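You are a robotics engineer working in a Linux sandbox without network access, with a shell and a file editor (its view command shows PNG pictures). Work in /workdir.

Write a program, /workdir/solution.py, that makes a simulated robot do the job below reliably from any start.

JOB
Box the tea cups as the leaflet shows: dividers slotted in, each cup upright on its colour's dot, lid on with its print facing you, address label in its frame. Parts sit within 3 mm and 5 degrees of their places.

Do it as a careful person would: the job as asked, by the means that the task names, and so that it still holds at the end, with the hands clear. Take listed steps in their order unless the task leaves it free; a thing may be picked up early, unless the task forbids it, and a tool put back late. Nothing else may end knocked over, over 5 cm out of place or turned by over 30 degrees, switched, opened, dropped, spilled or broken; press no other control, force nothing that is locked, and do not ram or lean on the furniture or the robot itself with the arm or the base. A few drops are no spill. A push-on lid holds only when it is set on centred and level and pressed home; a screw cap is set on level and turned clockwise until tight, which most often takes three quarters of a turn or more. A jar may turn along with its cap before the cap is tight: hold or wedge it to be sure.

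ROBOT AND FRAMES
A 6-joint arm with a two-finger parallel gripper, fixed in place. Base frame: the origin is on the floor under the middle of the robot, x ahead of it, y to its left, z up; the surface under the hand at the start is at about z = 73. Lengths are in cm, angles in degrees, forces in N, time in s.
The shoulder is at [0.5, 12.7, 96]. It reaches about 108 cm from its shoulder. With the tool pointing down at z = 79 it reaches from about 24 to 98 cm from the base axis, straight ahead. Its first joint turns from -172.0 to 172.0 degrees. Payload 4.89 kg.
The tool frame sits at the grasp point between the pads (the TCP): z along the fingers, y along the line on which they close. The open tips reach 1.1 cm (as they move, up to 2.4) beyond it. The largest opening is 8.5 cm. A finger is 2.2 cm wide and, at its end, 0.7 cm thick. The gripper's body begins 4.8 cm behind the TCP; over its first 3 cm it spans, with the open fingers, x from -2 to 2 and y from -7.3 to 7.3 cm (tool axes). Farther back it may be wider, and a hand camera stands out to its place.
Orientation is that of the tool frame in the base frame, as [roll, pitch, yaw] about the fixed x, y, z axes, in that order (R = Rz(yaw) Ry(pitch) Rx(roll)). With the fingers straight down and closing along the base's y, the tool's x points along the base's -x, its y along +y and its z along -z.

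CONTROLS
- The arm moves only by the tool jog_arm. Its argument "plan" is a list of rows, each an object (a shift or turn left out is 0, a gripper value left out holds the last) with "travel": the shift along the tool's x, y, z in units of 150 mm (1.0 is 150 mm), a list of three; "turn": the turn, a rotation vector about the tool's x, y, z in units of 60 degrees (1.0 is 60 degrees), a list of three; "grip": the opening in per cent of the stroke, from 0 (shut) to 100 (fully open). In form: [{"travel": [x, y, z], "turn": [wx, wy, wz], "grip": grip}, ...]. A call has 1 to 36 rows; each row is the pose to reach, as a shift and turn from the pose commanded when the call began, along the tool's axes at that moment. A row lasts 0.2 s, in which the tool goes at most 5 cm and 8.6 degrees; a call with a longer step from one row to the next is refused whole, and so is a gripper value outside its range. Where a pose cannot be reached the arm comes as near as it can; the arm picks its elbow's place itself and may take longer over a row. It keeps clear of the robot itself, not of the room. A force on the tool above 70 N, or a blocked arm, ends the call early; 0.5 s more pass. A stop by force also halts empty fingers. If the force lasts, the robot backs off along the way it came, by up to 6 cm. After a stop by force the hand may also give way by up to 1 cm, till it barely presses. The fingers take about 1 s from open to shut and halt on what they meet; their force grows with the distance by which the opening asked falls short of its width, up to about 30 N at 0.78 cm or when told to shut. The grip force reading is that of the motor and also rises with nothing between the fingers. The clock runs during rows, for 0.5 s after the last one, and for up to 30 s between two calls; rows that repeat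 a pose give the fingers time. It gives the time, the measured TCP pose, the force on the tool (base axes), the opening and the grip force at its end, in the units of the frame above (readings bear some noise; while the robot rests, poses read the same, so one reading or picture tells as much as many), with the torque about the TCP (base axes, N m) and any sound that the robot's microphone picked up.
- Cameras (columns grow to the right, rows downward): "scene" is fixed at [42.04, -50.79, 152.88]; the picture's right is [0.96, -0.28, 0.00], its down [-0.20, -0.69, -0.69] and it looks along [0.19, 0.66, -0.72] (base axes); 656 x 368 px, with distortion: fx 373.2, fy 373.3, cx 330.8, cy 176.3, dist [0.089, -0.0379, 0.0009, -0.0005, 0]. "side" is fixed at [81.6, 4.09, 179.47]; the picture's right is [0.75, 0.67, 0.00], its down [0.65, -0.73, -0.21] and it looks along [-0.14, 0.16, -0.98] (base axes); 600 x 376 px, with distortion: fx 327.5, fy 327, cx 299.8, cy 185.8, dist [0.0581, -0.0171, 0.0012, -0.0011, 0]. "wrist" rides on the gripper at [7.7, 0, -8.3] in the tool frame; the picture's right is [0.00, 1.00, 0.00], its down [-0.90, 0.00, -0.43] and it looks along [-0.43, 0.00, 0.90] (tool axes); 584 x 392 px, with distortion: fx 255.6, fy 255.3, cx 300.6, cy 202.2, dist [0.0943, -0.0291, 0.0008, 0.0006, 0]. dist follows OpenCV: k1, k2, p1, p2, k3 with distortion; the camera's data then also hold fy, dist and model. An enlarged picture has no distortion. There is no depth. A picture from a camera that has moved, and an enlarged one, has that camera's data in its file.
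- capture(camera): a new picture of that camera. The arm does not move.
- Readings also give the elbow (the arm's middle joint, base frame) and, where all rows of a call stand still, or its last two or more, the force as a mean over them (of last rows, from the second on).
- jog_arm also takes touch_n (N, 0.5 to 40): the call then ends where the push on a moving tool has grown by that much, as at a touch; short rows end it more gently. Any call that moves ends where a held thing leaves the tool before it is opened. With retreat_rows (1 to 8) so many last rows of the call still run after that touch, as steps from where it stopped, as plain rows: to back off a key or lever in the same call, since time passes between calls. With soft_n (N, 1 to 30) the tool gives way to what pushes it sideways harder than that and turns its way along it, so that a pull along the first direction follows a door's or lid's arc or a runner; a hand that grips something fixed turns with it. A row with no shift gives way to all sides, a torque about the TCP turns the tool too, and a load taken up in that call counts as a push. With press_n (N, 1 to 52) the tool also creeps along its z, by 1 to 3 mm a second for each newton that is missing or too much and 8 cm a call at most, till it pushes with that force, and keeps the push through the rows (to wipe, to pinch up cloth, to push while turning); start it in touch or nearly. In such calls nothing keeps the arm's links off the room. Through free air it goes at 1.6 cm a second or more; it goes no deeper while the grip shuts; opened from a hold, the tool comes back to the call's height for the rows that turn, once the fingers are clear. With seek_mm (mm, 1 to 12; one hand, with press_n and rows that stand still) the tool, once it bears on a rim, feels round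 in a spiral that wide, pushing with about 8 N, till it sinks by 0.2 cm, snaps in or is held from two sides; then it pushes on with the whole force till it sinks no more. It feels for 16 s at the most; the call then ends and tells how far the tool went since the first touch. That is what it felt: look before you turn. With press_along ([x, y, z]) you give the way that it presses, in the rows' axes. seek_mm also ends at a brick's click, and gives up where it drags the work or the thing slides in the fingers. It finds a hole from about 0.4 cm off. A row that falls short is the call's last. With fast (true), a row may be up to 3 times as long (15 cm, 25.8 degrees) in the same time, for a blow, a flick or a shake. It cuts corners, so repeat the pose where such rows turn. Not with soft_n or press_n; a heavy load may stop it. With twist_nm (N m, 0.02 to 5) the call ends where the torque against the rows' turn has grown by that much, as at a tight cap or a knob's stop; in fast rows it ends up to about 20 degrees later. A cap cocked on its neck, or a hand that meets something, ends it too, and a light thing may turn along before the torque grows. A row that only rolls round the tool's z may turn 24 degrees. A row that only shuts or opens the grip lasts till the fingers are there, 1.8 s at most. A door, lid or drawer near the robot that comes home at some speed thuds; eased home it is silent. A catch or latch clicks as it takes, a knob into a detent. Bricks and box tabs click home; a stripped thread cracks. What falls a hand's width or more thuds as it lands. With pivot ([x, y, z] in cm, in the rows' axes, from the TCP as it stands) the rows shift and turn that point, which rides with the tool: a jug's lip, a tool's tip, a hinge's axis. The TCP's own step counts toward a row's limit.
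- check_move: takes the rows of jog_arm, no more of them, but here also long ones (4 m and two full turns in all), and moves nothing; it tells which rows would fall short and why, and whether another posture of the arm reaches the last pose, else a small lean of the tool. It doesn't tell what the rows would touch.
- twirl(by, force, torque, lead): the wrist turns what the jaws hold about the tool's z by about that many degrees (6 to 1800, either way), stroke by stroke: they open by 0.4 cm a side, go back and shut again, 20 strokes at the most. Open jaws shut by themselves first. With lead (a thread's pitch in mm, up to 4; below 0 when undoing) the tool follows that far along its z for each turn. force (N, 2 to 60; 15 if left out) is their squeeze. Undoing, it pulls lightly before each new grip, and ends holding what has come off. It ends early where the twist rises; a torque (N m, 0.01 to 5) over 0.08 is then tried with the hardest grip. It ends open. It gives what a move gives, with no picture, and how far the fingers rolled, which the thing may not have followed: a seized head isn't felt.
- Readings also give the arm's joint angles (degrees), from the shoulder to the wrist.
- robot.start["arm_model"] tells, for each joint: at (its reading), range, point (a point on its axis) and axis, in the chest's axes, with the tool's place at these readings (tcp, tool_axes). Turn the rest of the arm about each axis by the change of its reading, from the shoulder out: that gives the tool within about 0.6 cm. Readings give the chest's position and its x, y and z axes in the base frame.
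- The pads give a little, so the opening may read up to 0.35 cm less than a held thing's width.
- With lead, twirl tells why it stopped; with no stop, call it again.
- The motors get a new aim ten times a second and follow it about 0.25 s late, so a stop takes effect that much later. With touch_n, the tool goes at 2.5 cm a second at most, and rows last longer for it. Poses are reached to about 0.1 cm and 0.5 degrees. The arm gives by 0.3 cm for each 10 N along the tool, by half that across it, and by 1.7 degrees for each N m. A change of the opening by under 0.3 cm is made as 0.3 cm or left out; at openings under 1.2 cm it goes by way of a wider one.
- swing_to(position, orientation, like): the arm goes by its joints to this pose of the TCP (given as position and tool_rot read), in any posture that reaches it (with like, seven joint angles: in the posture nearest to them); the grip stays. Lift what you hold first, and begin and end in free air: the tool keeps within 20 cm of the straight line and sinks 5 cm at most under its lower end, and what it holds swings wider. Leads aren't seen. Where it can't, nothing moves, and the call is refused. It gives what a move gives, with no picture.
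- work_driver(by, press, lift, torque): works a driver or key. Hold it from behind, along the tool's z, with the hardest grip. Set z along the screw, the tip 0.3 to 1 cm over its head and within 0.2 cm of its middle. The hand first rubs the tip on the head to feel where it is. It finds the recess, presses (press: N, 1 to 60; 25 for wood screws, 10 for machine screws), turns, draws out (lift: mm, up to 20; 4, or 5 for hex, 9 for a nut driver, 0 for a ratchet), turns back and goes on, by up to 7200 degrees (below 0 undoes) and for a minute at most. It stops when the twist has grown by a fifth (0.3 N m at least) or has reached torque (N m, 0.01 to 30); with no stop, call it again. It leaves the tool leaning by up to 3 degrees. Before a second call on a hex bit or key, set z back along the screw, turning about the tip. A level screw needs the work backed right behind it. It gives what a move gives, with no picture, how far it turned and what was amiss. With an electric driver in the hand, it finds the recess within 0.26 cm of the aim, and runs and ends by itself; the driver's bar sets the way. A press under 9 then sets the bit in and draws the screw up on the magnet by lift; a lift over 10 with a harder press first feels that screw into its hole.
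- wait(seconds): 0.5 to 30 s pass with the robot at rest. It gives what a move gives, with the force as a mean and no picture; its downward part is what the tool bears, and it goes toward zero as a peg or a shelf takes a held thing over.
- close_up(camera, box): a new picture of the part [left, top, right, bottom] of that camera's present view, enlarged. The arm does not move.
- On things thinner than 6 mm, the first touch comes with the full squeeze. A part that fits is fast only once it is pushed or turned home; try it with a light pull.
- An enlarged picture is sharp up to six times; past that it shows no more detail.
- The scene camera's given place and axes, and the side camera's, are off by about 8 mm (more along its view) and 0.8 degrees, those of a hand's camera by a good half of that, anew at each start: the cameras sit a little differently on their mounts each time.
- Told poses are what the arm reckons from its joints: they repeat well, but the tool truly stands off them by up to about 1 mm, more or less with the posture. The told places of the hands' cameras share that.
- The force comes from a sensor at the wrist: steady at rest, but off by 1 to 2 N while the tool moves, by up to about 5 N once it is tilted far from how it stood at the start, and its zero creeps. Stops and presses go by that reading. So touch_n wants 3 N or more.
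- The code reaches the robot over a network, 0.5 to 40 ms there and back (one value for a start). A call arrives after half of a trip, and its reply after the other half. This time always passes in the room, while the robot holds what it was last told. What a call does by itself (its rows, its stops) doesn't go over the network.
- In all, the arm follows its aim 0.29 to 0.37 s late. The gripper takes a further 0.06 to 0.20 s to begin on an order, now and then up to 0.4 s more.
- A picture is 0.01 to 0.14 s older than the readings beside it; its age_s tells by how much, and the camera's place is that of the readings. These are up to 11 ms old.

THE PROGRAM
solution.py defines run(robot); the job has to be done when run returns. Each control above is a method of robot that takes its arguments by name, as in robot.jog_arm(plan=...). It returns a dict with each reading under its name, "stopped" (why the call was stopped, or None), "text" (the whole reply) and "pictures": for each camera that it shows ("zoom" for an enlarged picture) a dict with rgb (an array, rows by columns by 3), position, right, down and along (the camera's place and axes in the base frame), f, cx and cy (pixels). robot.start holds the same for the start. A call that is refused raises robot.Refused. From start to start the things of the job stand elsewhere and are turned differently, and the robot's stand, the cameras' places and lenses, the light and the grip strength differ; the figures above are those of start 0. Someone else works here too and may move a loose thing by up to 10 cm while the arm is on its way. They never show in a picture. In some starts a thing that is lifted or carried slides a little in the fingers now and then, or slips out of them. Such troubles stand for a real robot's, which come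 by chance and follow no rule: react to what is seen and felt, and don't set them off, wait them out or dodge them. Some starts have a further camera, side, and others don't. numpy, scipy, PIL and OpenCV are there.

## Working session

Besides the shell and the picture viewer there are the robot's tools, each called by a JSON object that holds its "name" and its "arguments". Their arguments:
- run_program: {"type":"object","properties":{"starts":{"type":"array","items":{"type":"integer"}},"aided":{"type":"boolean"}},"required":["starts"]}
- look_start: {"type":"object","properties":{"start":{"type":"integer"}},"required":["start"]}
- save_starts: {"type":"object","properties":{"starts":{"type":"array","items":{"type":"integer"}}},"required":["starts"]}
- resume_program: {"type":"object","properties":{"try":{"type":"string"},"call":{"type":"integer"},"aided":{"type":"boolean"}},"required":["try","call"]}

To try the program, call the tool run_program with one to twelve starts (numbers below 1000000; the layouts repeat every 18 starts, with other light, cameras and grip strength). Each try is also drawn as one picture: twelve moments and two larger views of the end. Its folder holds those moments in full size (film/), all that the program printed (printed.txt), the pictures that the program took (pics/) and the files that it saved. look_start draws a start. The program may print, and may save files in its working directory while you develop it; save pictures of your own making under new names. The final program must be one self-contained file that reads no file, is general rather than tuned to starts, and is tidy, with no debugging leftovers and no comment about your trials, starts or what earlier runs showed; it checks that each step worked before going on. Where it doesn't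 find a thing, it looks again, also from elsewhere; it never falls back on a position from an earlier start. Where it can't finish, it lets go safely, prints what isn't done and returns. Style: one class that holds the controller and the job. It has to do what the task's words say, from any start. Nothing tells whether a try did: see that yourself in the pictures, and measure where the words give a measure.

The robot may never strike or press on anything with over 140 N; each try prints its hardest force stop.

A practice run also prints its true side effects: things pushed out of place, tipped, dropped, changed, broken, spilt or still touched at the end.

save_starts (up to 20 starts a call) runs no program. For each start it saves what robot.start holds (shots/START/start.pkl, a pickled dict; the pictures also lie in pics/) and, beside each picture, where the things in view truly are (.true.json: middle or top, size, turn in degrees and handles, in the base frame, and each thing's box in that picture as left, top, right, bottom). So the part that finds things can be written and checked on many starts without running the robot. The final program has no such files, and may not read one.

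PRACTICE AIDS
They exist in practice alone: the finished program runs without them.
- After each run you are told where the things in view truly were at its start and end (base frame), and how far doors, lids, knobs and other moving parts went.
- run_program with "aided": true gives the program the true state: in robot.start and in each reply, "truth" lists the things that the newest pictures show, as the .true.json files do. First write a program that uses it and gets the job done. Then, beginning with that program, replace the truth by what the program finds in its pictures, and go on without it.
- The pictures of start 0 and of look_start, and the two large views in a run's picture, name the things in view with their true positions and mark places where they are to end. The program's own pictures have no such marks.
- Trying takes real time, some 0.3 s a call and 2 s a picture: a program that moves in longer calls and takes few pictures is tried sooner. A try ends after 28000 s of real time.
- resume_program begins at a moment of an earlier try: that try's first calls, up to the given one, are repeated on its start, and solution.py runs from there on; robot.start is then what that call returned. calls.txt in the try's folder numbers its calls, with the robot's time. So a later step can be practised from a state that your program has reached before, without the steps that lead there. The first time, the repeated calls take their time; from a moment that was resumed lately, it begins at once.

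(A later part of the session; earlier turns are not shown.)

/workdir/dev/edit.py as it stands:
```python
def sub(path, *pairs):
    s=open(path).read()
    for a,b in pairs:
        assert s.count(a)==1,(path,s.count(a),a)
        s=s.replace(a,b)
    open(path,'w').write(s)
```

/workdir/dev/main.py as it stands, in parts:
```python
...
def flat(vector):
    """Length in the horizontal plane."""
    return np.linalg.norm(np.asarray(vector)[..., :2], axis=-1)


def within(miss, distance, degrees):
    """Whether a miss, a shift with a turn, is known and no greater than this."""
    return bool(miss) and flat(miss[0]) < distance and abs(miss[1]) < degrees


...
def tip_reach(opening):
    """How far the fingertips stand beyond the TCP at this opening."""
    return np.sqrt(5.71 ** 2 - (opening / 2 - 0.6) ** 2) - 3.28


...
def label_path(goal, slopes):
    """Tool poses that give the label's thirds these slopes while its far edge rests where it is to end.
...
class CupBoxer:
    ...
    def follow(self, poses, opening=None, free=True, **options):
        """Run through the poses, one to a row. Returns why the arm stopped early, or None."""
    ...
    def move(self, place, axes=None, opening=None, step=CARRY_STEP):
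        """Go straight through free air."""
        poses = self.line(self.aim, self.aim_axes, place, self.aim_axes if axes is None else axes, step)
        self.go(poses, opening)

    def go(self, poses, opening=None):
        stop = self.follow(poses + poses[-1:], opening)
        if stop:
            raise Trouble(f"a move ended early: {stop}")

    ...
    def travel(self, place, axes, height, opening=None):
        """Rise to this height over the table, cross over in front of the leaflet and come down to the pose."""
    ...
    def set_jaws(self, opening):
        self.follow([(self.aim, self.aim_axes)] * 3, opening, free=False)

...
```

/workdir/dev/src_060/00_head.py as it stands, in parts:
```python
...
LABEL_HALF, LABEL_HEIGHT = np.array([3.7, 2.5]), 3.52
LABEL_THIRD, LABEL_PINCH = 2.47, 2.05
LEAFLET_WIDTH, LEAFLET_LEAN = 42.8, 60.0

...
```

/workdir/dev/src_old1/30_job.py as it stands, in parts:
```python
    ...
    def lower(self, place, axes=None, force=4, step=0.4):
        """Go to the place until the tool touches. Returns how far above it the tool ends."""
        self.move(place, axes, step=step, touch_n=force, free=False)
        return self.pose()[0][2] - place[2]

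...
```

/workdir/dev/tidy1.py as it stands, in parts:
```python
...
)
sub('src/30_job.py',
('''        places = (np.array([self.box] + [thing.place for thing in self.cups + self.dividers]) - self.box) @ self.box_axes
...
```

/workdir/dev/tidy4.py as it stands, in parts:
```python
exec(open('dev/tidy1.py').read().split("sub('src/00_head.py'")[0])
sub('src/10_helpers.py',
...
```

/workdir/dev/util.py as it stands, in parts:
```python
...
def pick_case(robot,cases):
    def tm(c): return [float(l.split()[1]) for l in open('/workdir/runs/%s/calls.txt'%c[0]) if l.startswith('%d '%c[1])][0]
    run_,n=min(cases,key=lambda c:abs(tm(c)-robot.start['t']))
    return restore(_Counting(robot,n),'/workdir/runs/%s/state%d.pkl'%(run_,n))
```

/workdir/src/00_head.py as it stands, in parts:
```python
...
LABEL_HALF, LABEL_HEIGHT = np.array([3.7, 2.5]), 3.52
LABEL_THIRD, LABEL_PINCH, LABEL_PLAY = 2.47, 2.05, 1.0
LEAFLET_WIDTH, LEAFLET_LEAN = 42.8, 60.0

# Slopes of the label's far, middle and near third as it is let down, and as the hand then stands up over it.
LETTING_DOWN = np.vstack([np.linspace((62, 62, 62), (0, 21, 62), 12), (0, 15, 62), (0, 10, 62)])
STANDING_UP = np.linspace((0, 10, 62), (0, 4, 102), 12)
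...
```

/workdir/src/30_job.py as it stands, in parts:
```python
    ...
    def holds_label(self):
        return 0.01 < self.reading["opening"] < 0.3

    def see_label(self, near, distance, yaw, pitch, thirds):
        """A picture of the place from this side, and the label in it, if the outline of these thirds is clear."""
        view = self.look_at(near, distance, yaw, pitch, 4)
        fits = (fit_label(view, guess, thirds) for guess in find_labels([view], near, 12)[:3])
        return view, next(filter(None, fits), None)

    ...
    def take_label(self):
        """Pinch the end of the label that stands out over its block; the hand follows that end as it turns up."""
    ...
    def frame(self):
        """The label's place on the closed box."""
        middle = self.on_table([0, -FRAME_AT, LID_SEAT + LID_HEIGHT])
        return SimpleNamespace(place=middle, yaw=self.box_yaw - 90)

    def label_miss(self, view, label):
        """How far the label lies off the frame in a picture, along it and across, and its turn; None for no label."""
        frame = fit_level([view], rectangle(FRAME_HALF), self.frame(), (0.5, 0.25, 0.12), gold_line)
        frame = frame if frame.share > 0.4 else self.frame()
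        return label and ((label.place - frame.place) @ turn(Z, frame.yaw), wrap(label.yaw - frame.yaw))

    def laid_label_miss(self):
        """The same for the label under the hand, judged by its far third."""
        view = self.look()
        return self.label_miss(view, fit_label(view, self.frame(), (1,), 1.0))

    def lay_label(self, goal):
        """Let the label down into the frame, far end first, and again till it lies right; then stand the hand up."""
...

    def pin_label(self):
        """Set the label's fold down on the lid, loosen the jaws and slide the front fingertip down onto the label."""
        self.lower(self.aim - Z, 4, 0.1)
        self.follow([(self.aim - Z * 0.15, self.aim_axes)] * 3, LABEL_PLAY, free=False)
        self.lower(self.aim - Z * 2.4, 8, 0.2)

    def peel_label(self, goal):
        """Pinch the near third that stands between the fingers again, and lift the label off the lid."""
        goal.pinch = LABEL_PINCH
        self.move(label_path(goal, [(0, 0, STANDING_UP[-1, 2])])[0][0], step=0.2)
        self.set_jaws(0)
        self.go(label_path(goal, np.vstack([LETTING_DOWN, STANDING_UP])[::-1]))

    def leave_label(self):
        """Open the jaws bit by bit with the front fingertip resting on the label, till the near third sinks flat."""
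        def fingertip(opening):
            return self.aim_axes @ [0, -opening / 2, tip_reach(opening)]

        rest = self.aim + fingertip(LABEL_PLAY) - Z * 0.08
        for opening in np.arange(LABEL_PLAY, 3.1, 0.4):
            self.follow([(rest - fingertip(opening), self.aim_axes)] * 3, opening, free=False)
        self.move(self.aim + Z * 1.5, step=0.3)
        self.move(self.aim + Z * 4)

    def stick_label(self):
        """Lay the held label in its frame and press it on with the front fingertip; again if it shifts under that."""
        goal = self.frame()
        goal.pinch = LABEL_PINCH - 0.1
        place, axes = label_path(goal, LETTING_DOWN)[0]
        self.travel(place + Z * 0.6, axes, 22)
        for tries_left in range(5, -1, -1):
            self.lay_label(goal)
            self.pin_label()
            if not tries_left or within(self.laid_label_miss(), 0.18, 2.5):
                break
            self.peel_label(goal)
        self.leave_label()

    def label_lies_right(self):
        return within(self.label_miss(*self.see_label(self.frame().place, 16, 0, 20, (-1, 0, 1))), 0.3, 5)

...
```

View /workdir/v/m.png

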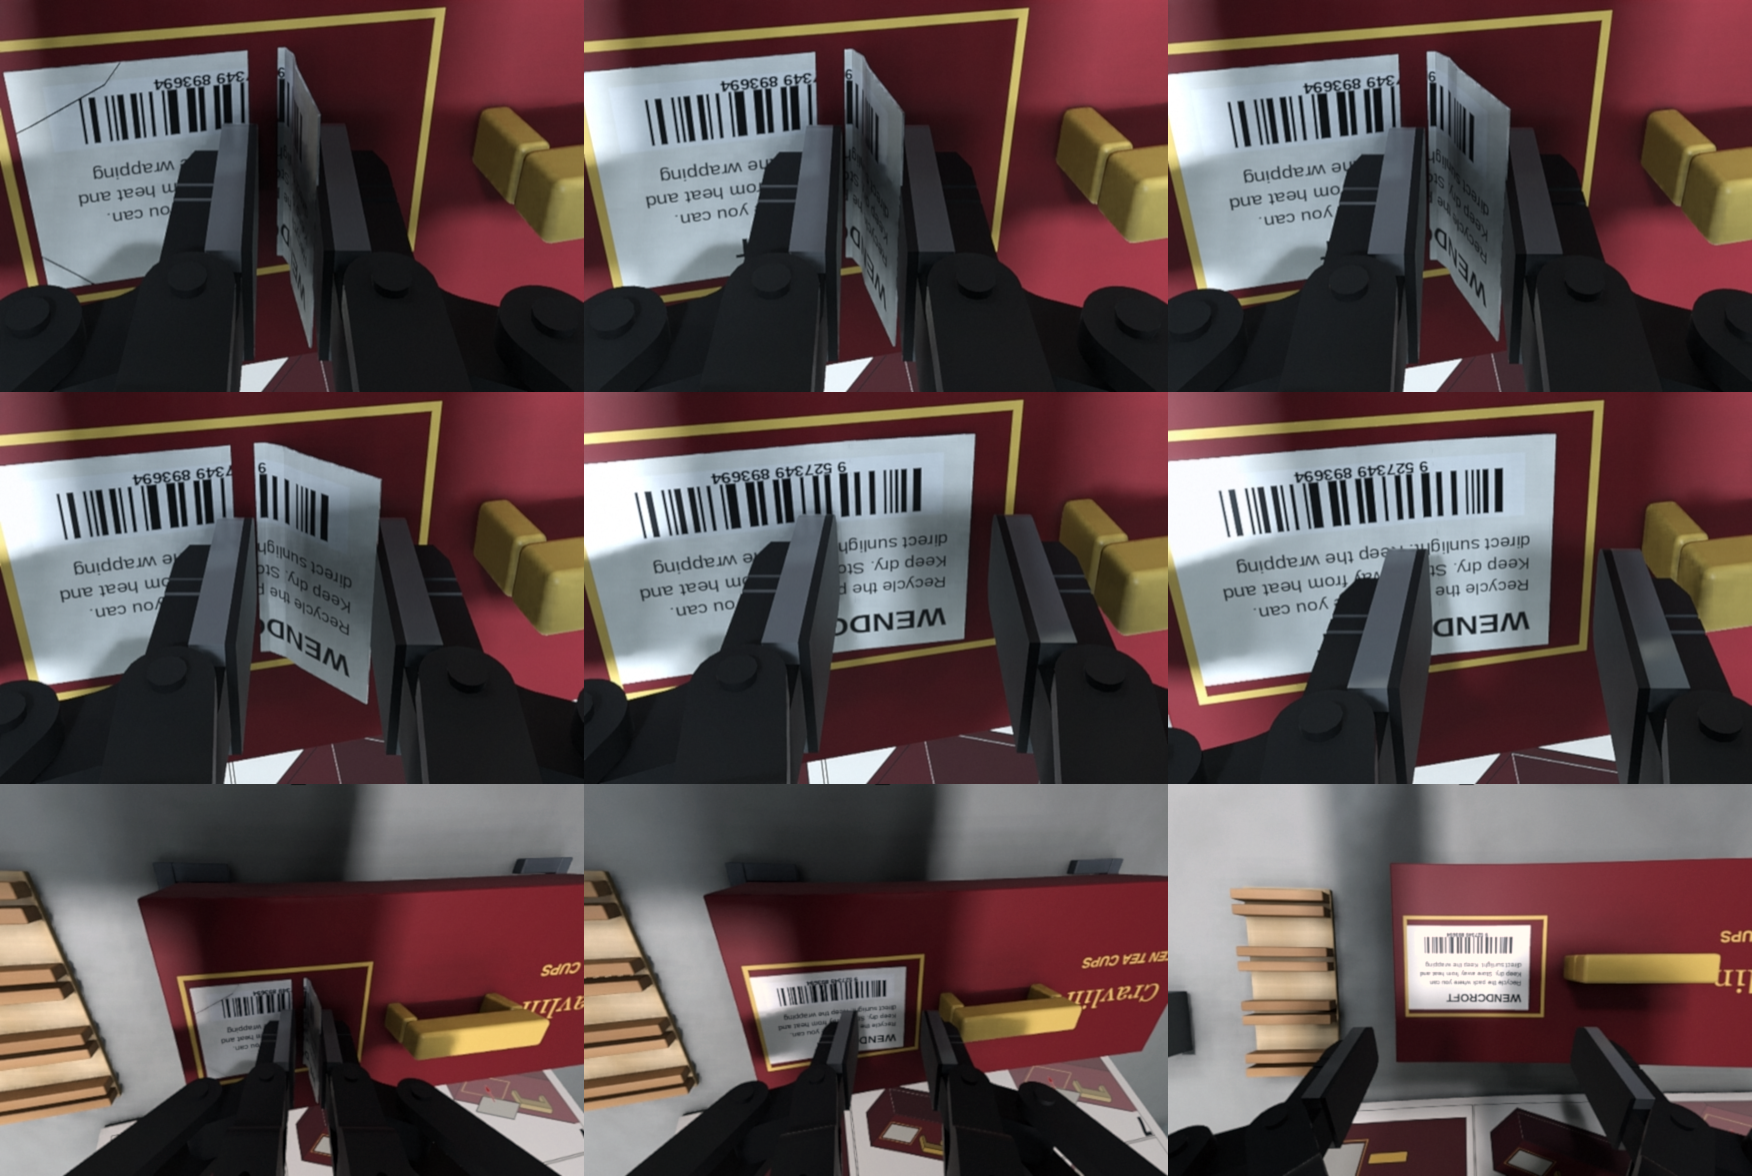

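```bash
cd /workdir && python3 - <<'E'
s=open('src/30_job.py').read()
a=s.index('    def pin_label'); b=s.index('    def label_lies_right')
s=s[:a]+'''    def pin_label(self):
        """Set the label's fold down on the lid, loosen the jaws and slide the front fingertip down onto the label."""
        self.lower(self.aim - Z, 4, 0.1)
        self.follow([(self.aim - Z * 0.15, self.aim_axes)] * 3, LABEL_PLAY, free=False)
        self.lower(self.aim - Z * 2.4, 8, 0.2)
        self.follow([(self.aim - Z * 0.08, self.aim_axes)] * 3, free=False)

    def shift_rear_finger(self, first, last):
        """Go from one opening of the jaws to another bit by bit, while the front fingertip stays where it is."""
        def fingertip(opening):
            return self.aim_axes @ [0, -opening / 2, tip_reach(opening)]

        rest = self.aim + fingertip(first)
        for opening in np.linspace(first, last, round(abs(last - first) / 0.4) + 1)[1:]:
            self.follow([(rest - fingertip(opening), self.aim_axes)] * 3, opening, free=False)

    def peel_label(self, goal):
        """Pinch the near third that stands between the fingers again, and lift the label off the lid."""
        self.shift_rear_finger(LABEL_LOOSE, LABEL_PLAY)
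        goal.pinch = LABEL_PINCH
        self.move(label_path(goal, [(0, 0, STANDING_UP[-1, 2])])[0][0], step=0.2)
        self.set_jaws(0)
        self.go(label_path(goal, np.vstack([LETTING_DOWN, STANDING_UP])[::-1]))

    def stick_label(self):
        """Lay the held label in its frame, pin it and let its near third sink flat; again if it shifts at that."""
        goal = self.frame()
        goal.pinch = LABEL_PINCH - 0.1
        place, axes = label_path(goal, LETTING_DOWN)[0]
        self.travel(place + Z * 0.6, axes, 22)
        for tries_left in range(7, -1, -1):
            self.lay_label(goal)
            self.pin_label()
            self.shift_rear_finger(LABEL_PLAY, LABEL_LOOSE)
            if not tries_left or within(self.laid_label_miss(), 0.18, 2.5):
                break
            self.peel_label(goal)
        self.shift_rear_finger(LABEL_LOOSE, LABEL_FREE)
        self.move(self.aim + Z * 1.5, step=0.3)
        self.move(self.aim + Z * 4)

'''+s[b:]
open('src/30_job.py','w').write(s)
import sys; sys.path.insert(0,'dev')
from edit import sub
sub('src/00_head.py',('LABEL_THIRD, LABEL_PINCH, LABEL_PLAY = 2.47, 2.05, 1.0\n','LABEL_THIRD, LABEL_PINCH = 2.47, 2.05\n'),
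('''# Slopes of the label's''','''# Openings of the jaws round the label's near third: it can slide, it leans on the rear finger, it lies flat.
LABEL_PLAY, LABEL_LOOSE, LABEL_FREE = 1.0, 1.8, 3.0

# Slopes of the label's'''))
E
cat > dev/l12.py <<'E'
CASES=[('074_start212',374),('060_start187',298),('060_start167',345),('060_start157',310),('060_start171',371)]
def run(robot):
    j=pick_case(robot,CASES)
    def m():
        miss=j.laid_label_miss()
        return 'None' if not miss else '%.2f/%.2f'%tuple(miss[0][:2])
    if not j.holds_label(): j.take_label()
    goal = j.frame(); goal.pinch = LABEL_PINCH - 0.1
    place, axes = label_path(goal, LETTING_DOWN)[0]
    j.travel(place + Z * 0.6, axes, 22)
    for k in range(10):
        n=j.robot.n; j.lay_label(goal); out=['%d calls'%(j.robot.n-n),m()]
        j.pin_label(); out+=[m(),'F%.1f'%j.reading.get('mean force',j.reading['ft_force'])[2]]
        j.shift_rear_finger(LABEL_PLAY,LABEL_LOOSE); out+=[m()]
        j.shift_rear_finger(LABEL_LOOSE,2.2); out+=[m()]
        j.shift_rear_finger(2.2,LABEL_LOOSE); out+=[m()]
        print(*out)
        if k<9: j.peel_label(goal)
    j.shift_rear_finger(LABEL_LOOSE, LABEL_FREE)
    j.move(j.aim + Z * 1.5, step=0.3); j.move(j.aim + Z * 4)
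    print(j.label_miss(*j.see_label(j.frame().place, 16, 0, 20, (-1, 0, 1))))
E
dev/build.sh dev/log.py dev/util.py dev/l12.py
```

```text
(no output)
```

{"name": "resume_program", "arguments": {"try": "074_start212", "call": 374}}

```text
start 212: the program ran to its end; ended at 1215 s after 249 calls; force stops 0; side effects: none; picture: runs/081_start212/film.png
truly, at the start (base frame, cm): long divider middle [65.0, 28.0, 75.5], turned -90.0 degrees; short divider middle [77.5, -2.0, 75.5], turned -90.0 degrees; short divider middle [82.0, -2.0, 75.5], turned -90.0 degrees; short divider middle [86.5, -2.0, 75.5], turned -90.0 degrees; short divider middle [91.0, -2.0, 75.5], turned -90.0 degrees; blue tea cup middle [82.9, 59.6, 76.1], turned 71.0 degrees; green tea cup middle [92.9, 51.8, 76.1], turned 72.0 degrees; yellow tea cup middle [60.2, 58.3, 76.1], turned 29.0 degrees; red tea cup middle [69.8, 42.7, 76.1], turned -111.0 degrees; white tea cup middle [59.8, 48.8, 76.1], turned 95.0 degrees; yellow tea cup middle [85.9, 43.6, 76.1], turned -96.0 degrees; red tea cup middle [57.4, 33.2, 76.1], turned -65.0 degrees; white tea cup middle [69.8, 53.0, 76.1], turned 10.0 degrees; blue tea cup middle [81.5, 50.3, 76.1], turned 78.0 degrees; green tea cup middle [77.2, 39.3, 76.1], turned 17.0 degrees; gift box lid middle [63.2, -5.1, 77.8], turned -88.0 degrees
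truly, at the end (base frame, cm): long divider middle [82.5, 22.1, 76.2], turned -90.0 degrees; short divider middle [82.5, 29.4, 76.2], turned 0.0 degrees; short divider middle [82.5, 24.5, 76.2], turned 0.0 degrees; short divider middle [82.5, 14.7, 76.2], turned 0.0 degrees; short divider middle [82.5, 19.6, 76.2], turned 0.0 degrees; blue tea cup middle [80.0, 31.9, 77.3], turned 71.0 degrees; green tea cup middle [80.0, 27.0, 77.3], turned 72.0 degrees; yellow tea cup middle [84.9, 31.9, 77.3], turned 27.0 degrees; red tea cup middle [80.0, 17.1, 77.3], turned -112.0 degrees; white tea cup middle [85.0, 22.1, 77.3], turned 96.0 degrees; yellow tea cup middle [80.0, 22.1, 77.3], turned -93.0 degrees; red tea cup middle [85.0, 27.0, 77.3], turned -64.0 degrees; white tea cup middle [80.1, 12.3, 77.3], turned 10.0 degrees; blue tea cup middle [84.9, 17.2, 77.3], turned 76.0 degrees; green tea cup middle [85.0, 12.3, 77.3], turned 42.0 degrees; gift box lid middle [82.5, 22.1, 79.0], turned -90.0 degrees
6 calls 0.12/0.00 0.15/-0.00 F2.7 0.15/0.00 0.15/0.00 0.14/0.01
3 calls 0.15/-0.00 0.15/-0.01 F2.8 0.15/-0.01 0.16/-0.02 0.14/-0.01
3 calls 0.10/-0.10 0.11/-0.11 F3.2 0.10/-0.10 0.10/-0.10 0.10/-0.11
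6 calls 0.15/-0.05 0.17/-0.06 F2.8 0.16/-0.05 0.16/-0.05 0.17/-0.05
24 calls 0.18/0.10 0.18/0.10 F2.9 0.18/0.10 0.18/0.10 0.18/0.10
6 calls 0.11/-0.02 0.11/-0.01 F3.2 0.12/-0.02 0.11/-0.02 0.12/-0.02
6 calls 0.14/0.04 0.68/-0.02 F2.1 0.67/-0.04 0.68/-0.05 0.72/-0.04
6 calls 0.15/-0.06 0.15/-0.07 F2.9 0.15/-0.07 0.16/-0.08 0.14/-0.07
3 calls 0.08/-0.06 0.15/-0.06 F3.6 0.15/-0.06 0.15/-0.06 0.15/-0.06
3 calls 0.07/-0.11 0.07/-0.12 F3.2 0.06/-0.11 0.07/-0.12 0.07/-0.12
(array([ 0.1331883 , -0.09976371,  0.        ]), np.float64(-0.12369655542215696))
```

{"name": "resume_program", "arguments": {"try": "060_start171", "call": 371}}

```text
start 171: the program crashed; ended at 858 s after 34 calls; force stops 0; side effects: cb label is still touched; picture: runs/082_start171/film.png
truly, at the start (base frame, cm): long divider middle [55.0, 23.0, 75.5], turned -90.0 degrees; short divider middle [67.5, -7.0, 75.5], turned -90.0 degrees; short divider middle [72.0, -7.0, 75.5], turned -90.0 degrees; short divider middle [76.5, -7.0, 75.5], turned -90.0 degrees; short divider middle [81.0, -7.0, 75.5], turned -90.0 degrees; blue tea cup middle [60.3, 38.1, 76.1], turned -29.0 degrees; green tea cup middle [70.0, 45.4, 76.1], turned -101.0 degrees; yellow tea cup middle [50.2, 51.5, 76.1], turned -130.0 degrees; red tea cup middle [48.7, 42.9, 76.1], turned 105.0 degrees; white tea cup middle [78.1, 48.7, 76.1], turned 99.0 degrees; yellow tea cup middle [78.5, 39.0, 76.1], turned 132.0 degrees; red tea cup middle [64.3, 55.8, 76.1], turned 40.0 degrees; white tea cup middle [94.4, 47.0, 76.1], turned 145.0 degrees; blue tea cup middle [61.7, 28.9, 76.1], turned -38.0 degrees; green tea cup middle [62.8, 47.0, 76.1], turned 101.0 degrees; gift box lid middle [56.1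, -6.4, 77.8], turned -94.0 degrees
truly, at the end (base frame, cm): long divider middle [72.6, 17.1, 76.2], turned -90.0 degrees; short divider middle [72.5, 19.6, 76.2], turned 0.0 degrees; short divider middle [72.5, 24.4, 76.2], turned 0.0 degrees; short divider middle [72.6, 14.6, 76.2], turned 0.0 degrees; short divider middle [72.5, 9.7, 76.2], turned 0.0 degrees; blue tea cup middle [70.1, 26.9, 77.3], turned -29.0 degrees; green tea cup middle [70.1, 22.0, 77.3], turned -101.0 degrees; yellow tea cup middle [75.0, 26.9, 77.3], turned -130.0 degrees; red tea cup middle [74.9, 22.0, 77.3], turned 105.0 degrees; white tea cup middle [74.9, 17.1, 77.3], turned 99.0 degrees; yellow tea cup middle [70.1, 17.0, 77.3], turned 133.0 degrees; red tea cup middle [70.1, 12.2, 77.3], turned 40.0 degrees; white tea cup middle [70.0, 7.3, 77.3], turned 150.0 degrees; blue tea cup middle [75.1, 12.2, 77.3], turned -58.0 degrees; green tea cup middle [75.0, 7.3, 77.3], turned 99.0 degrees; gift box lid middle [72.5, 17.2, 79.0], turned -90.0 degrees
6 calls 0.10/-0.05 0.68/0.00 F2.6 0.68/0.00 0.68/0.02 0.70/-0.01
!! peel_label #405 a move ended early: stopped in row 3: the held thing left the tool; the commanded pose is now the measured one
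Traceback (most recent call last):
  File "solution.py", line 1689, in run
    if k<9: j.peel_label(goal)
            ~~~~~~~~~~~~^^^^^^
  File "solution.py", line 1609, in g
    try: out=f(s,*a,**k)
             ~^^^^^^^^^^
  File "solution.py", line 1487, in peel_label
    self.move(label_path(goal, [(0, 0, STANDING_UP[-1, 2])])[0][0], step=0.2)
    ~~~~~~~~~^^^^^^^^^^^^^^^^^^^^^^^^^^^^^^^^^^^^^^^^^^^^^^^^^^^^^^^^^^^^^^^^
  File "solution.py", line 855, in move
    self.go(poses, opening)
    ~~~~~~~^^^^^^^^^^^^^^^^
  File "solution.py", line 860, in go
    raise Trouble(f"a move ended early: {stop}")
<run_path>.Trouble: a move ended early: stopped in row 3: the held thing left the tool; the commanded pose is now the measured one
```

{"name": "resume_program", "arguments": {"try": "060_start187", "call": 298}}

```text
start 187: the program crashed; ended at 1008 s after 217 calls; force stops 0; side effects: cb lid is still touched; cb label is still touched; picture: runs/083_start187/film.png
truly, at the start (base frame, cm): long divider middle [55.0, 28.0, 75.5], turned -90.0 degrees; short divider middle [67.5, -2.0, 75.5], turned -90.0 degrees; short divider middle [72.0, -2.0, 75.5], turned -90.0 degrees; short divider middle [76.5, -2.0, 75.5], turned -90.0 degrees; short divider middle [81.0, -2.0, 75.5], turned -90.0 degrees; blue tea cup middle [82.2, 56.8, 76.1], turned 22.0 degrees; green tea cup middle [60.6, 35.5, 76.1], turned 102.0 degrees; yellow tea cup middle [61.7, 43.3, 76.1], turned 162.0 degrees; red tea cup middle [55.0, 55.6, 76.1], turned 135.0 degrees; white tea cup middle [69.4, 42.1, 76.1], turned -147.0 degrees; yellow tea cup middle [76.9, 42.1, 76.1], turned 113.0 degrees; red tea cup middle [63.7, 52.0, 76.1], turned -65.0 degrees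; white tea cup middle [72.9, 50.2, 76.1], turned 74.0 degrees; blue tea cup middle [73.6, 58.0, 76.1], turned -132.0 degrees; green tea cup middle [60.8, 24.9, 76.1], turned 120.0 degrees; gift box lid middle [56.9, -4.0, 77.8], turned 87.0 degrees
truly, at the end (base frame, cm): long divider middle [72.4, 22.3, 76.7], turned -90.0 degrees; short divider middle [72.4, 19.9, 76.8], turned 0.0 degrees; short divider middle [72.3, 29.6, 76.5], turned 0.0 degrees; short divider middle [72.4, 15.0, 76.9], turned 0.0 degrees; short divider middle [72.3, 24.8, 76.7], turned 0.0 degrees; blue tea cup middle [69.9, 32.2, 77.5], turned 25.0 degrees; green tea cup middle [70.0, 27.5, 77.6], turned 104.0 degrees; yellow tea cup middle [74.7, 32.2, 77.6], turned 159.0 degrees; red tea cup middle [74.7, 27.4, 77.8], turned 136.0 degrees; white tea cup middle [74.9, 22.6, 77.9], turned -148.0 degrees; yellow tea cup middle [70.1, 22.6, 77.8], turned 116.0 degrees; red tea cup middle [70.0, 17.6, 77.9], turned -62.0 degrees; white tea cup middle [69.9, 12.6, 78.1], turned 73.0 degrees; blue tea cup middle [74.8, 17.6, 78.1], turned -131.0 degrees; green tea cup middle [74.9, 12.9, 78.2], turned 109.0 degrees; gift box lid middle [72.2, 22.7, 79.6], turned -90.0 degrees
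6 calls 0.14/-0.14 0.66/0.07 F3.1 0.66/0.04 0.66/0.06 0.71/0.06
3 calls 0.13/-0.00 0.13/-0.06 F2.7 0.14/-0.06 0.13/-0.06 0.13/-0.06
3 calls 0.20/-0.04 0.70/0.08 F2.1 0.72/0.06 0.72/0.05 0.70/0.04
3 calls 0.16/-0.08 0.19/-0.08 F2.2 0.19/-0.08 0.18/-0.08 0.19/-0.08
6 calls 0.14/-0.13 0.15/-0.13 F2.4 0.14/-0.12 0.15/-0.14 0.15/-0.13
3 calls 0.16/-0.18 0.24/-0.16 F2.0 0.25/-0.17 0.25/-0.17 0.25/-0.16
6 calls 0.20/-0.04 0.20/-0.09 F2.0 0.21/-0.09 0.21/-0.09 0.20/-0.09
9 calls 0.23/-0.10 0.17/-0.10 F2.2 0.17/-0.10 0.18/-0.11 0.18/-0.10
6 calls 0.18/-0.01 0.76/0.02 F2.1 0.74/0.04 0.77/0.03 None
!! peel_label #515 a move ended early: the arm fell short
Traceback (most recent call last):
  File "solution.py", line 1689, in run
    if k<9: j.peel_label(goal)
            ~~~~~~~~~~~~^^^^^^
  File "solution.py", line 1609, in g
    try: out=f(s,*a,**k)
             ~^^^^^^^^^^
  File "solution.py", line 1487, in peel_label
    self.move(label_path(goal, [(0, 0, STANDING_UP[-1, 2])])[0][0], step=0.2)
    ~~~~~~~~~^^^^^^^^^^^^^^^^^^^^^^^^^^^^^^^^^^^^^^^^^^^^^^^^^^^^^^^^^^^^^^^^
  File "solution.py", line 855, in move
    self.go(poses, opening)
    ~~~~~~~^^^^^^^^^^^^^^^^
  File "solution.py", line 860, in go
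    raise Trouble(f"a move ended early: {stop}")
<run_path>.Trouble: a move ended early: the arm fell short
```

```bash
cd /workdir && cat > dev/pins.py <<'E'
import re,sys,glob
for d in sys.argv[1:]:
    L=open(d+'/log.txt').read().split('\n'); 
    for i,l in enumerate(L):
        if l.startswith('> lower') and ' 4 0.10' in l:
            before=[x for x in L[:i] if x.startswith('< label_miss')][-1]
            rows=[x for x in L[i:i+14] if x.startswith('    #')][:3]
            prev=[x for x in L[:i] if x.startswith('    #')][-1]
            after=[x for x in L[i:] if x.startswith('< label_miss')][0]
            def g(x):
                v=re.findall(r'\[([^\]]*)\]',x); p=eval(v[0]); F=eval(v[2]); return '%.2f Fy%5.1f Fz%4.1f'%(p[2],F[1],F[2])
            def mm(x): 
                v=re.findall(r'-?\d+\.\d+',x); return float(v[0]) if v else float('nan')
            row=re.findall(r'stopped in row (\d+)',rows[0])
            print(d[5:8],d[-3:],'%.2f'%mm(before),'shift %5.2f'%(mm(after)-mm(before)),'| z0',g(prev),'| touch',row,g(rows[0]),'| open',g(rows[1]),'| pin',g(rows[2]))
E
python3 dev/pins.py runs/08[123]_* runs/07[234]_*; tail -22 runs/083_start187/log.txt | cut -c1-250;  tail -12 runs/082_start171/log.txt | cut -c1-250
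```

```text
081 212 0.12 shift  0.03 | z0 83.98 Fy -0.2 Fz 0.1 | touch ['4'] 83.78 Fy  0.2 Fz 0.0 | open 83.64 Fy -0.3 Fz 0.1 | pin 83.61 Fy  0.1 Fz 1.4
081 212 0.15 shift  0.00 | z0 84.04 Fy -0.5 Fz-0.2 | touch ['4'] 83.90 Fy  0.2 Fz 0.1 | open 83.78 Fy  0.1 Fz 0.7 | pin 83.60 Fy  0.1 Fz 2.3
081 212 0.10 shift  0.01 | z0 84.03 Fy  0.8 Fz 0.2 | touch ['6'] 83.85 Fy  0.4 Fz 0.6 | open 83.67 Fy -0.7 Fz 1.9 | pin 83.61 Fy -0.2 Fz 2.1
081 212 0.15 shift  0.02 | z0 84.13 Fy  1.2 Fz-0.6 | touch ['5'] 83.95 Fy  0.5 Fz 0.1 | open 83.80 Fy  1.0 Fz 0.2 | pin 83.61 Fy  0.2 Fz 1.4
081 212 0.18 shift  0.00 | z0 84.06 Fy  1.1 Fz 0.5 | touch ['5'] 83.96 Fy  1.7 Fz-0.1 | open 83.78 Fy  0.8 Fz 1.4 | pin 83.62 Fy  0.4 Fz 1.1
081 212 0.11 shift  0.00 | z0 84.20 Fy  0.2 Fz 1.2 | touch ['6'] 83.91 Fy  0.6 Fz 1.9 | open 83.72 Fy  0.1 Fz 0.8 | pin 83.61 Fy  0.4 Fz 2.1
081 212 0.14 shift  0.54 | z0 84.21 Fy  0.7 Fz 0.1 | touch ['6'] 83.93 Fy  1.4 Fz 0.8 | open 83.78 Fy  0.3 Fz 1.1 | pin 83.75 Fy -4.4 Fz 2.4
081 212 0.15 shift  0.00 | z0 84.52 Fy  0.8 Fz 0.6 | touch ['9'] 84.00 Fy  1.0 Fz 0.3 | open 83.87 Fy -0.1 Fz 0.9 | pin 83.60 Fy  0.4 Fz 2.0
081 212 0.08 shift  0.07 | z0 84.06 Fy  0.6 Fz 1.1 | touch ['5'] 83.91 Fy  0.0 Fz 1.4 | open 83.74 Fy  0.7 Fz 2.1 | pin 83.62 Fy  0.5 Fz 2.0
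081 212 0.07 shift  0.00 | z0 84.04 Fy  0.7 Fz 0.6 | touch ['4'] 83.91 Fy  0.6 Fz 1.4 | open 83.75 Fy  0.5 Fz 1.4 | pin 83.62 Fy  0.3 Fz 1.6
082 171 0.10 shift  0.58 | z0 83.93 Fy  0.4 Fz 0.3 | touch ['5'] 83.76 Fy  0.4 Fz 0.2 | open 83.62 Fy  0.7 Fz 0.7 | pin 83.58 Fy  0.1 Fz 0.9
083 187 0.14 shift  0.52 | z0 83.75 Fy  0.0 Fz-0.4 | touch ['5'] 83.55 Fy  0.2 Fz-0.3 | open 83.56 Fy  0.1 Fz 2.3 | pin 83.56 Fy  0.4 Fz 1.3
083 187 0.13 shift  0.00 | z0 84.02 Fy  0.4 Fz-0.1 | touch ['8'] 83.65 Fy -0.1 Fz-0.8 | open 83.61 Fy  0.0 Fz 1.5 | pin 83.58 Fy  0.9 Fz 1.9
083 187 0.20 shift  0.50 | z0 83.99 Fy -0.5 Fz-0.3 | touch ['4'] 83.81 Fy -0.1 Fz 0.2 | open 83.65 Fy -0.3 Fz 0.0 | pin 83.58 Fy -0.6 Fz 0.3
083 187 0.16 shift  0.03 | z0 84.01 Fy -0.5 Fz-0.2 | touch ['5'] 83.90 Fy -0.1 Fz-0.4 | open 83.75 Fy -0.1 Fz 0.9 | pin 83.58 Fy -0.3 Fz 1.4
083 187 0.14 shift  0.01 | z0 84.17 Fy  0.1 Fz-0.2 | touch ['7'] 83.83 Fy -0.5 Fz-0.7 | open 83.72 Fy -0.4 Fz 0.3 | pin 83.60 Fy -0.4 Fz 1.0
083 187 0.16 shift  0.08 | z0 84.01 Fy -0.5 Fz-0.2 | touch ['4'] 83.89 Fy -0.2 Fz-0.7 | open 83.76 Fy -0.2 Fz-0.2 | pin 83.59 Fy -0.5 Fz 1.0
083 187 0.20 shift  0.00 | z0 84.46 Fy  0.0 Fz 0.0 | touch ['9'] 84.02 Fy -0.5 Fz-0.2 | open 83.87 Fy -0.2 Fz-0.4 | pin 83.58 Fy  0.2 Fz 0.7
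083 187 0.23 shift -0.06 | z0 84.27 Fy  0.2 Fz-0.2 | touch ['8'] 83.89 Fy -0.1 Fz-0.2 | open 83.76 Fy -0.1 Fz 0.1 | pin 83.61 Fy  0.0 Fz 0.9
083 187 0.18 shift  0.58 | z0 84.12 Fy  0.1 Fz-0.6 | touch ['7'] 83.76 Fy  0.5 Fz-0.9 | open 83.71 Fy -0.3 Fz-0.2 | pin 83.59 Fy -0.3 Fz 0.6
072 t74 0.02 shift  0.16 | z0 84.09 Fy  0.0 Fz-0.2 | touch ['7'] 83.69 Fy  0.0 Fz-0.2 | open 83.68 Fy -0.5 Fz 1.5 | pin 83.67 Fy  0.5 Fz 1.4
072 t74 0.13 shift -0.05 | z0 84.08 Fy  1.3 Fz-0.5 | touch ['6'] 83.90 Fy  0.6 Fz-0.9 | open 83.81 Fy  0.3 Fz-0.4 | pin 83.70 Fy -0.6 Fz 1.8
072 t75 -0.10 shift  0.07 | z0 84.09 Fy  0.5 Fz 0.4 | touch ['5'] 83.86 Fy  0.1 Fz 0.7 | open 83.69 Fy  0.3 Fz 0.3 | pin 83.60 Fy  0.6 Fz 1.5
072 t77 0.07 shift  0.05 | z0 83.95 Fy  0.0 Fz 0.2 | touch ['5'] 83.86 Fy -0.5 Fz-0.1 | open 83.71 Fy -0.3 Fz 0.4 | pin 83.61 Fy -0.3 Fz 0.8
072 t78 -0.03 shift  0.00 | z0 83.92 Fy  0.1 Fz-0.5 | touch ['4'] 83.74 Fy -0.2 Fz-0.4 | open 83.62 Fy -0.0 Fz 0.2 | pin 83.61 Fy  0.8 Fz 0.9
072 t79 0.03 shift  0.00 | z0 84.06 Fy  1.1 Fz 0.2 | touch ['6'] 83.73 Fy  0.0 Fz 0.5 | open 83.58 Fy  0.4 Fz 0.7 | pin 83.57 Fy  0.7 Fz 1.8
072 t80 -0.06 shift  0.06 | z0 84.07 Fy -0.7 Fz 0.7 | touch ['7'] 83.83 Fy  0.3 Fz 1.0 | open 83.71 Fy -0.2 Fz 0.9 | pin 83.61 Fy -1.1 Fz 1.6
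072 t81 0.11 shift  0.01 | z0 84.21 Fy  0.7 Fz 0.1 | touch ['7'] 83.92 Fy  1.2 Fz 0.2 | open 83.81 Fy  0.6 Fz 0.6 | pin 83.59 Fy  0.5 Fz 1.4
072 t82 -0.02 shift -0.41 | z0 83.97 Fy -0.4 Fz-0.4 | touch ['4'] 83.87 Fy -0.5 Fz-0.1 | open 83.69 Fy -0.4 Fz-0.1 | pin 83.56 Fy -0.3 Fz 0.4
072 t82 0.12 shift -0.01 | z0 83.96 Fy -0.7 Fz-1.3 | touch ['4'] 83.85 Fy -0.3 Fz-0.8 | open 83.67 Fy -0.3 Fz-0.2 | pin 83.57 Fy -0.6 Fz 0.2
072 t83 0.09 shift  0.11 | z0 84.07 Fy  0.8 Fz 1.0 | touch ['5'] 83.92 Fy  0.5 Fz 0.7 | open 83.77 Fy  0.2 Fz 1.3 | pin 83.62 Fy  0.1 Fz 2.0
072 t83 0.10 shift  0.03 | z0 84.33 Fy  1.3 Fz 1.0 | touch ['9'] 83.79 Fy  0.7 Fz 0.9 | open 83.63 Fy  0.2 Fz 1.2 | pin 83.62 Fy  0.2 Fz 2.5
072 t84 0.01 shift  0.03 | z0 84.02 Fy -0.9 Fz 0.5 | touch ['6'] 83.80 Fy -0.1 Fz 0.9 | open 83.62 Fy -0.7 Fz 1.1 | pin 83.61 Fy  0.0 Fz 2.4
072 t85 0.06 shift  0.00 | z0 84.00 Fy -0.7 Fz 1.1 | touch ['7'] 83.68 Fy -0.9 Fz 1.5 | open 83.51 Fy -0.9 Fz 2.2 | pin 83.49 Fy -0.8 Fz 2.6
073 t86 -0.00 shift  0.01 | z0 84.17 Fy  0.7 Fz 0.4 | touch ['4'] 83.97 Fy -0.1 Fz 1.4 | open 83.79 Fy -0.1 Fz 0.8 | pin 83.61 Fy  0.4 Fz 1.6
073 t86 0.11 shift  0.10 | z0 84.00 Fy  0.1 Fz 0.3 | touch ['3'] 83.97 Fy  0.2 Fz 0.7 | open 83.80 Fy  0.1 Fz 2.0 | pin 83.60 Fy  0.5 Fz 1.1
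073 t86 0.03 shift  0.07 | z0 84.20 Fy  0.5 Fz 0.3 | touch ['6'] 83.95 Fy  0.7 Fz 0.8 | open 83.76 Fy  0.6 Fz 0.7 | pin 83.62 Fy  0.6 Fz 1.0
073 t87 0.03 shift  0.02 | z0 84.14 Fy  2.1 Fz 0.5 | touch ['6'] 83.77 Fy  2.3 Fz 0.7 | open 83.63 Fy  1.6 Fz 1.1 | pin 83.56 Fy  1.1 Fz 1.7
073 t87 0.06 shift -0.02 | z0 84.19 Fy  2.0 Fz 1.0 | touch ['4'] 83.98 Fy  1.4 Fz 1.2 | open 83.82 Fy  1.6 Fz 1.2 | pin 83.58 Fy  0.5 Fz 1.7
073 t88 -0.12 shift  0.28 | z0 84.09 Fy  1.2 Fz-0.7 | touch ['6'] 83.81 Fy  0.7 Fz-0.4 | open 83.65 Fy  0.8 Fz-0.3 | pin 83.57 Fy  1.4 Fz 0.8
073 t88 0.07 shift  0.05 | z0 84.21 Fy  0.8 Fz-0.5 | touch ['4'] 84.00 Fy  0.9 Fz-0.4 | open 83.83 Fy  0.9 Fz-0.8 | pin 83.57 Fy  1.4 Fz 0.7
073 t88 0.12 shift  0.43 | z0 83.98 Fy  1.4 Fz-0.9 | touch ['5'] 83.88 Fy  0.8 Fz-1.0 | open 83.73 Fy  0.8 Fz-0.4 | pin 83.58 Fy -0.1 Fz-0.1
073 t88 0.02 shift -0.09 | z0 84.60 Fy  1.1 Fz-0.7 | touch ['9'] 84.02 Fy  0.8 Fz-0.2 | open 83.88 Fy  0.9 Fz 0.0 | pin 83.58 Fy  0.8 Fz 1.0
073 t88 -0.01 shift  0.03 | z0 84.02 Fy  1.1 Fz-0.6 | touch ['8'] 83.55 Fy  1.2 Fz-0.5 | open 83.54 Fy  1.5 Fz 2.9 | pin 83.53 Fy  1.9 Fz 1.5
073 t88 0.00 shift  0.17 | z0 83.92 Fy  1.2 Fz-0.5 | touch ['7'] 83.53 Fy  0.7 Fz 0.1 | open 83.52 Fy  1.2 Fz 3.4 | pin 83.56 Fy  1.0 Fz 2.3
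073 t89 0.02 shift -0.06 | z0 83.99 Fy -0.1 Fz 0.7 | touch ['6'] 83.63 Fy -0.1 Fz 1.5 | open 83.49 Fy -0.5 Fz 1.9 | pin 83.49 Fy  0.3 Fz 2.1
073 t90 0.03 shift -0.06 | z0 84.05 Fy -0.2 Fz 1.0 | touch ['5'] 83.81 Fy  0.1 Fz 1.5 | open 83.60 Fy  0.5 Fz 1.0 | pin 83.54 Fy  0.5 Fz 2.0
073 t91 -0.02 shift  0.06 | z0 84.11 Fy  2.2 Fz 0.3 | touch ['5'] 83.87 Fy  0.7 Fz 0.7 | open 83.71 Fy  0.7 Fz 0.6 | pin 83.58 Fy  0.3 Fz 1.8
073 t92 0.11 shift -0.03 | z0 83.97 Fy -0.5 Fz-0.1 | touch ['7'] 83.78 Fy -0.6 Fz-0.8 | open 83.68 Fy -0.6 Fz-0.2 | pin 83.66 Fy -1.0 Fz 0.7
073 t93 0.09 shift  0.61 | z0 83.88 Fy -0.1 Fz 0.9 | touch ['4'] 83.83 Fy -0.1 Fz 0.5 | open 83.73 Fy -0.6 Fz 1.0 | pin 83.64 Fy -0.7 Fz 1.2
073 t93 0.09 shift  0.04 | z0 84.11 Fy -0.2 Fz 0.4 | touch ['6'] 83.84 Fy -0.1 Fz 0.2 | open 83.74 Fy -0.5 Fz 0.5 | pin 83.63 Fy -0.1 Fz 2.1
073 t94 0.00 shift  0.01 | z0 84.24 Fy -0.1 Fz-0.8 | touch ['7'] 83.86 Fy  0.3 Fz-0.7 | open 83.67 Fy -0.2 Fz-0.9 | pin 83.63 Fy  0.0 Fz 0.5
073 t95 -0.04 shift  0.37 | z0 84.11 Fy  0.4 Fz-0.6 | touch ['7'] 83.71 Fy  0.2 Fz-0.4 | open 83.65 Fy -0.0 Fz 1.8 | pin 83.64 Fy  0.4 Fz 1.5
073 t95 0.01 shift -0.04 | z0 84.21 Fy  0.7 Fz-0.6 | touch ['6'] 83.91 Fy  0.3 Fz-0.4 | open 83.82 Fy -0.1 Fz-0.5 | pin 83.63 Fy  0.5 Fz 0.8
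073 t96 0.10 shift -0.02 | z0 83.92 Fy -0.2 Fz-0.2 | touch ['5'] 83.74 Fy -0.3 Fz-0.2 | open 83.65 Fy  0.1 Fz 0.1 | pin 83.54 Fy  0.1 Fz 2.6
073 t97 -0.04 shift -0.45 | z0 83.96 Fy -0.9 Fz-1.0 | touch ['6'] 83.78 Fy -0.6 Fz 0.0 | open 83.62 Fy -0.7 Fz 0.5 | pin 83.61 Fy -0.7 Fz 1.6
073 t97 0.09 shift -0.08 | z0 84.07 Fy -0.8 Fz 0.0 | touch ['5'] 83.92 Fy -0.6 Fz 0.1 | open 83.82 Fy -0.7 Fz 1.9 | pin 83.63 Fy -0.4 Fz 0.2
074 208 0.06 shift -0.42 | z0 83.81 Fy -1.5 Fz-0.5 | touch ['6'] 83.66 Fy -0.1 Fz-1.0 | open 83.61 Fy -0.8 Fz 0.9 | pin 83.61 Fy  0.8 Fz 0.9
074 208 0.04 shift  0.04 | z0 84.09 Fy -2.1 Fz-1.3 | touch ['5'] 84.00 Fy -0.4 Fz-1.3 | open 83.86 Fy  0.1 Fz-1.5 | pin 83.62 Fy -0.4 Fz-0.7
074 209 0.04 shift  0.04 | z0 84.00 Fy  0.7 Fz 0.0 | touch ['6'] 83.72 Fy  0.0 Fz 0.4 | open 83.59 Fy  0.0 Fz 0.4 | pin 83.56 Fy  0.9 Fz 1.7
074 210 0.08 shift  0.05 | z0 84.00 Fy  0.5 Fz-1.2 | touch ['5'] 83.78 Fy  0.4 Fz-0.7 | open 83.62 Fy -0.1 Fz-0.1 | pin 83.59 Fy -0.2 Fz 0.0
074 210 0.08 shift -0.01 | z0 83.99 Fy  0.7 Fz-1.1 | touch ['5'] 83.85 Fy  1.0 Fz-0.4 | open 83.69 Fy  0.7 Fz 0.2 | pin 83.59 Fy  0.4 Fz 0.6
074 211 -0.04 shift  0.09 | z0 84.06 Fy  0.1 Fz-0.3 | touch ['6'] 83.88 Fy  0.8 Fz-0.5 | open 83.74 Fy  0.3 Fz 0.2 | pin 83.58 Fy -0.1 Fz 0.4
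074 212 0.01 shift  0.14 | z0 84.08 Fy  1.1 Fz 0.3 | touch ['4'] 83.84 Fy  0.6 Fz 0.3 | open 83.65 Fy  0.0 Fz 1.1 | pin 83.61 Fy -0.3 Fz 2.0
074 213 -0.02 shift  0.04 | z0 84.07 Fy  0.8 Fz 0.7 | touch ['5'] 84.01 Fy  0.9 Fz 0.6 | open 83.91 Fy  0.7 Fz 0.4 | pin 83.60 Fy  0.1 Fz 2.1
074 214 0.08 shift  0.03 | z0 83.94 Fy -0.2 Fz-0.2 | touch ['6'] 83.82 Fy  0.8 Fz-0.7 | open 83.67 Fy  0.5 Fz 0.8 | pin 83.65 Fy  0.4 Fz 1.2
074 t98 0.07 shift -0.03 | z0 84.00 Fy  1.3 Fz 0.5 | touch ['7'] 83.71 Fy  0.9 Fz 0.5 | open 83.64 Fy  0.6 Fz 0.7 | pin 83.63 Fy  0.5 Fz 1.1
074 t99 0.07 shift  0.08 | z0 83.96 Fy  0.6 Fz-1.4 | touch ['5'] 83.83 Fy  1.1 Fz-1.2 | open 83.73 Fy  0.9 Fz-0.6 | pin 83.63 Fy -0.4 Fz 0.6
  = fit_label {place=[72.58, 12.84, 81.07] yaw=-89.38 share=0.97}
> label_miss view {place=[72.58, 12.84, 81.07] yaw=-89.38 share=0.97} #508
  = fit_level {place=[72.75, 13.58, 81.07] yaw=-89.93 share=0.00}
< label_miss [[0.74, 0.04, 0.0] 0.54]
    #509 t 1001.5 3  [72.66, 14.79, 83.68] [168.2, -0.2, -179.5] F [-0.26, -0.86, 2.95] M [-0.04, 0.04, 0.02] o 2.25 0.3 
  look laid_label_miss #510
  = fit_level {place=[72.57, 12.81, 81.07] yaw=-89.50 share=0.97}
  = fit_label {place=[72.57, 12.81, 81.07] yaw=-89.50 share=0.97}
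> label_miss view {place=[72.57, 12.81, 81.07] yaw=-89.50 share=0.97} #510
  = fit_level {place=[72.73, 13.54, 81.07] yaw=-89.95 share=0.00}
< label_miss [[0.77, 0.03, 0.0] 0.42]
    #511 t 1003.6 3  [72.63, 12.91, 83.93] [170.2, 0.2, 179.6] F [-3.79, -18.33, 4.8] M [-1.45, 0.28, -0.05] o 2.85 22.8 
  look laid_label_miss #512
  = fit_level {place=[72.42, 13.52, 81.07] yaw=-89.29 share=0.92}
  = fit_label None
> label_miss view None #512
  = fit_level {place=[73.04, 14.18, 81.07] yaw=-89.36 share=0.94}
> peel_label {place=[72.64, 13.58, 81.07] yaw=-89.77 pinch=1.92} #512
    #513 t 1005.0 3  [73.3, 12.7, 84.14] [170.1, 1.2, -179.6] F [13.28, -41.38, 8.11] M [-1.59, -0.37, 0.38] o 3.63 20.2 
    #514 t 1006.3 3  [73.33, 12.59, 84.19] [170.2, 1.0, -179.6] F [14.13, -40.22, 8.32] M [-0.86, -0.27, 0.25] o 3.99 20.1 
    #515 t 1007.6 3  [73.26, 12.73, 84.54] [170.4, 1.5, -179.6] F [12.8, -41.1, 14.3] M [-1.07, -0.32, 0.23] o 3.96 21.1 
!! peel_label a move ended early: the arm fell short
    #401 t 853.1 3  [72.59, 9.56, 83.66] [167.9, 0.2, -179.9] F [-0.13, 0.12, 3.21] M [-0.05, -0.03, 0.0] o 1.76 0.0 
  look laid_label_miss #402
  = fit_level {place=[72.49, 7.87, 81.07] yaw=-89.87 share=1.00}
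  = fit_label {place=[72.49, 7.87, 81.07] yaw=-89.87 share=1.00}
> label_miss view {place=[72.49, 7.87, 81.07] yaw=-89.87 share=1.00} #402
  = fit_level {place=[72.69, 8.58, 81.07] yaw=-90.06 share=0.00}
< label_miss [[0.7, -0.01, 0.0] 0.17]
> peel_label {place=[72.59, 8.58, 81.07] yaw=-89.89 pinch=2.09} #402
    #403 t 855.0 3  [72.59, 9.36, 83.58] [168.1, 0.2, -179.9] F [-0.03, -1.03, 3.95] M [-0.11, 0.05, 0.03] o 1.44 0.4 
    #404 t 857.0 3  [72.58, 9.21, 83.45] [168.1, 0.0, -179.8] F [-0.19, -2.91, 3.51] M [-0.08, 0.01, 0.02] o 0.04 0.5 
    #405 t 857.9 3  [72.57, 9.22, 83.81] [168.0, 0.1, -179.8] F [0.4, 0.4, -1.0] M [-0.04, 0.02, 0.01] o 0.97 0.0 stopped in row 3: the held thing left the tool; the commanded pose is now the measured one
!! peel_label a move ended early: stopped in row 3: the held thing left the tool; the commanded pose is now the measured one
```

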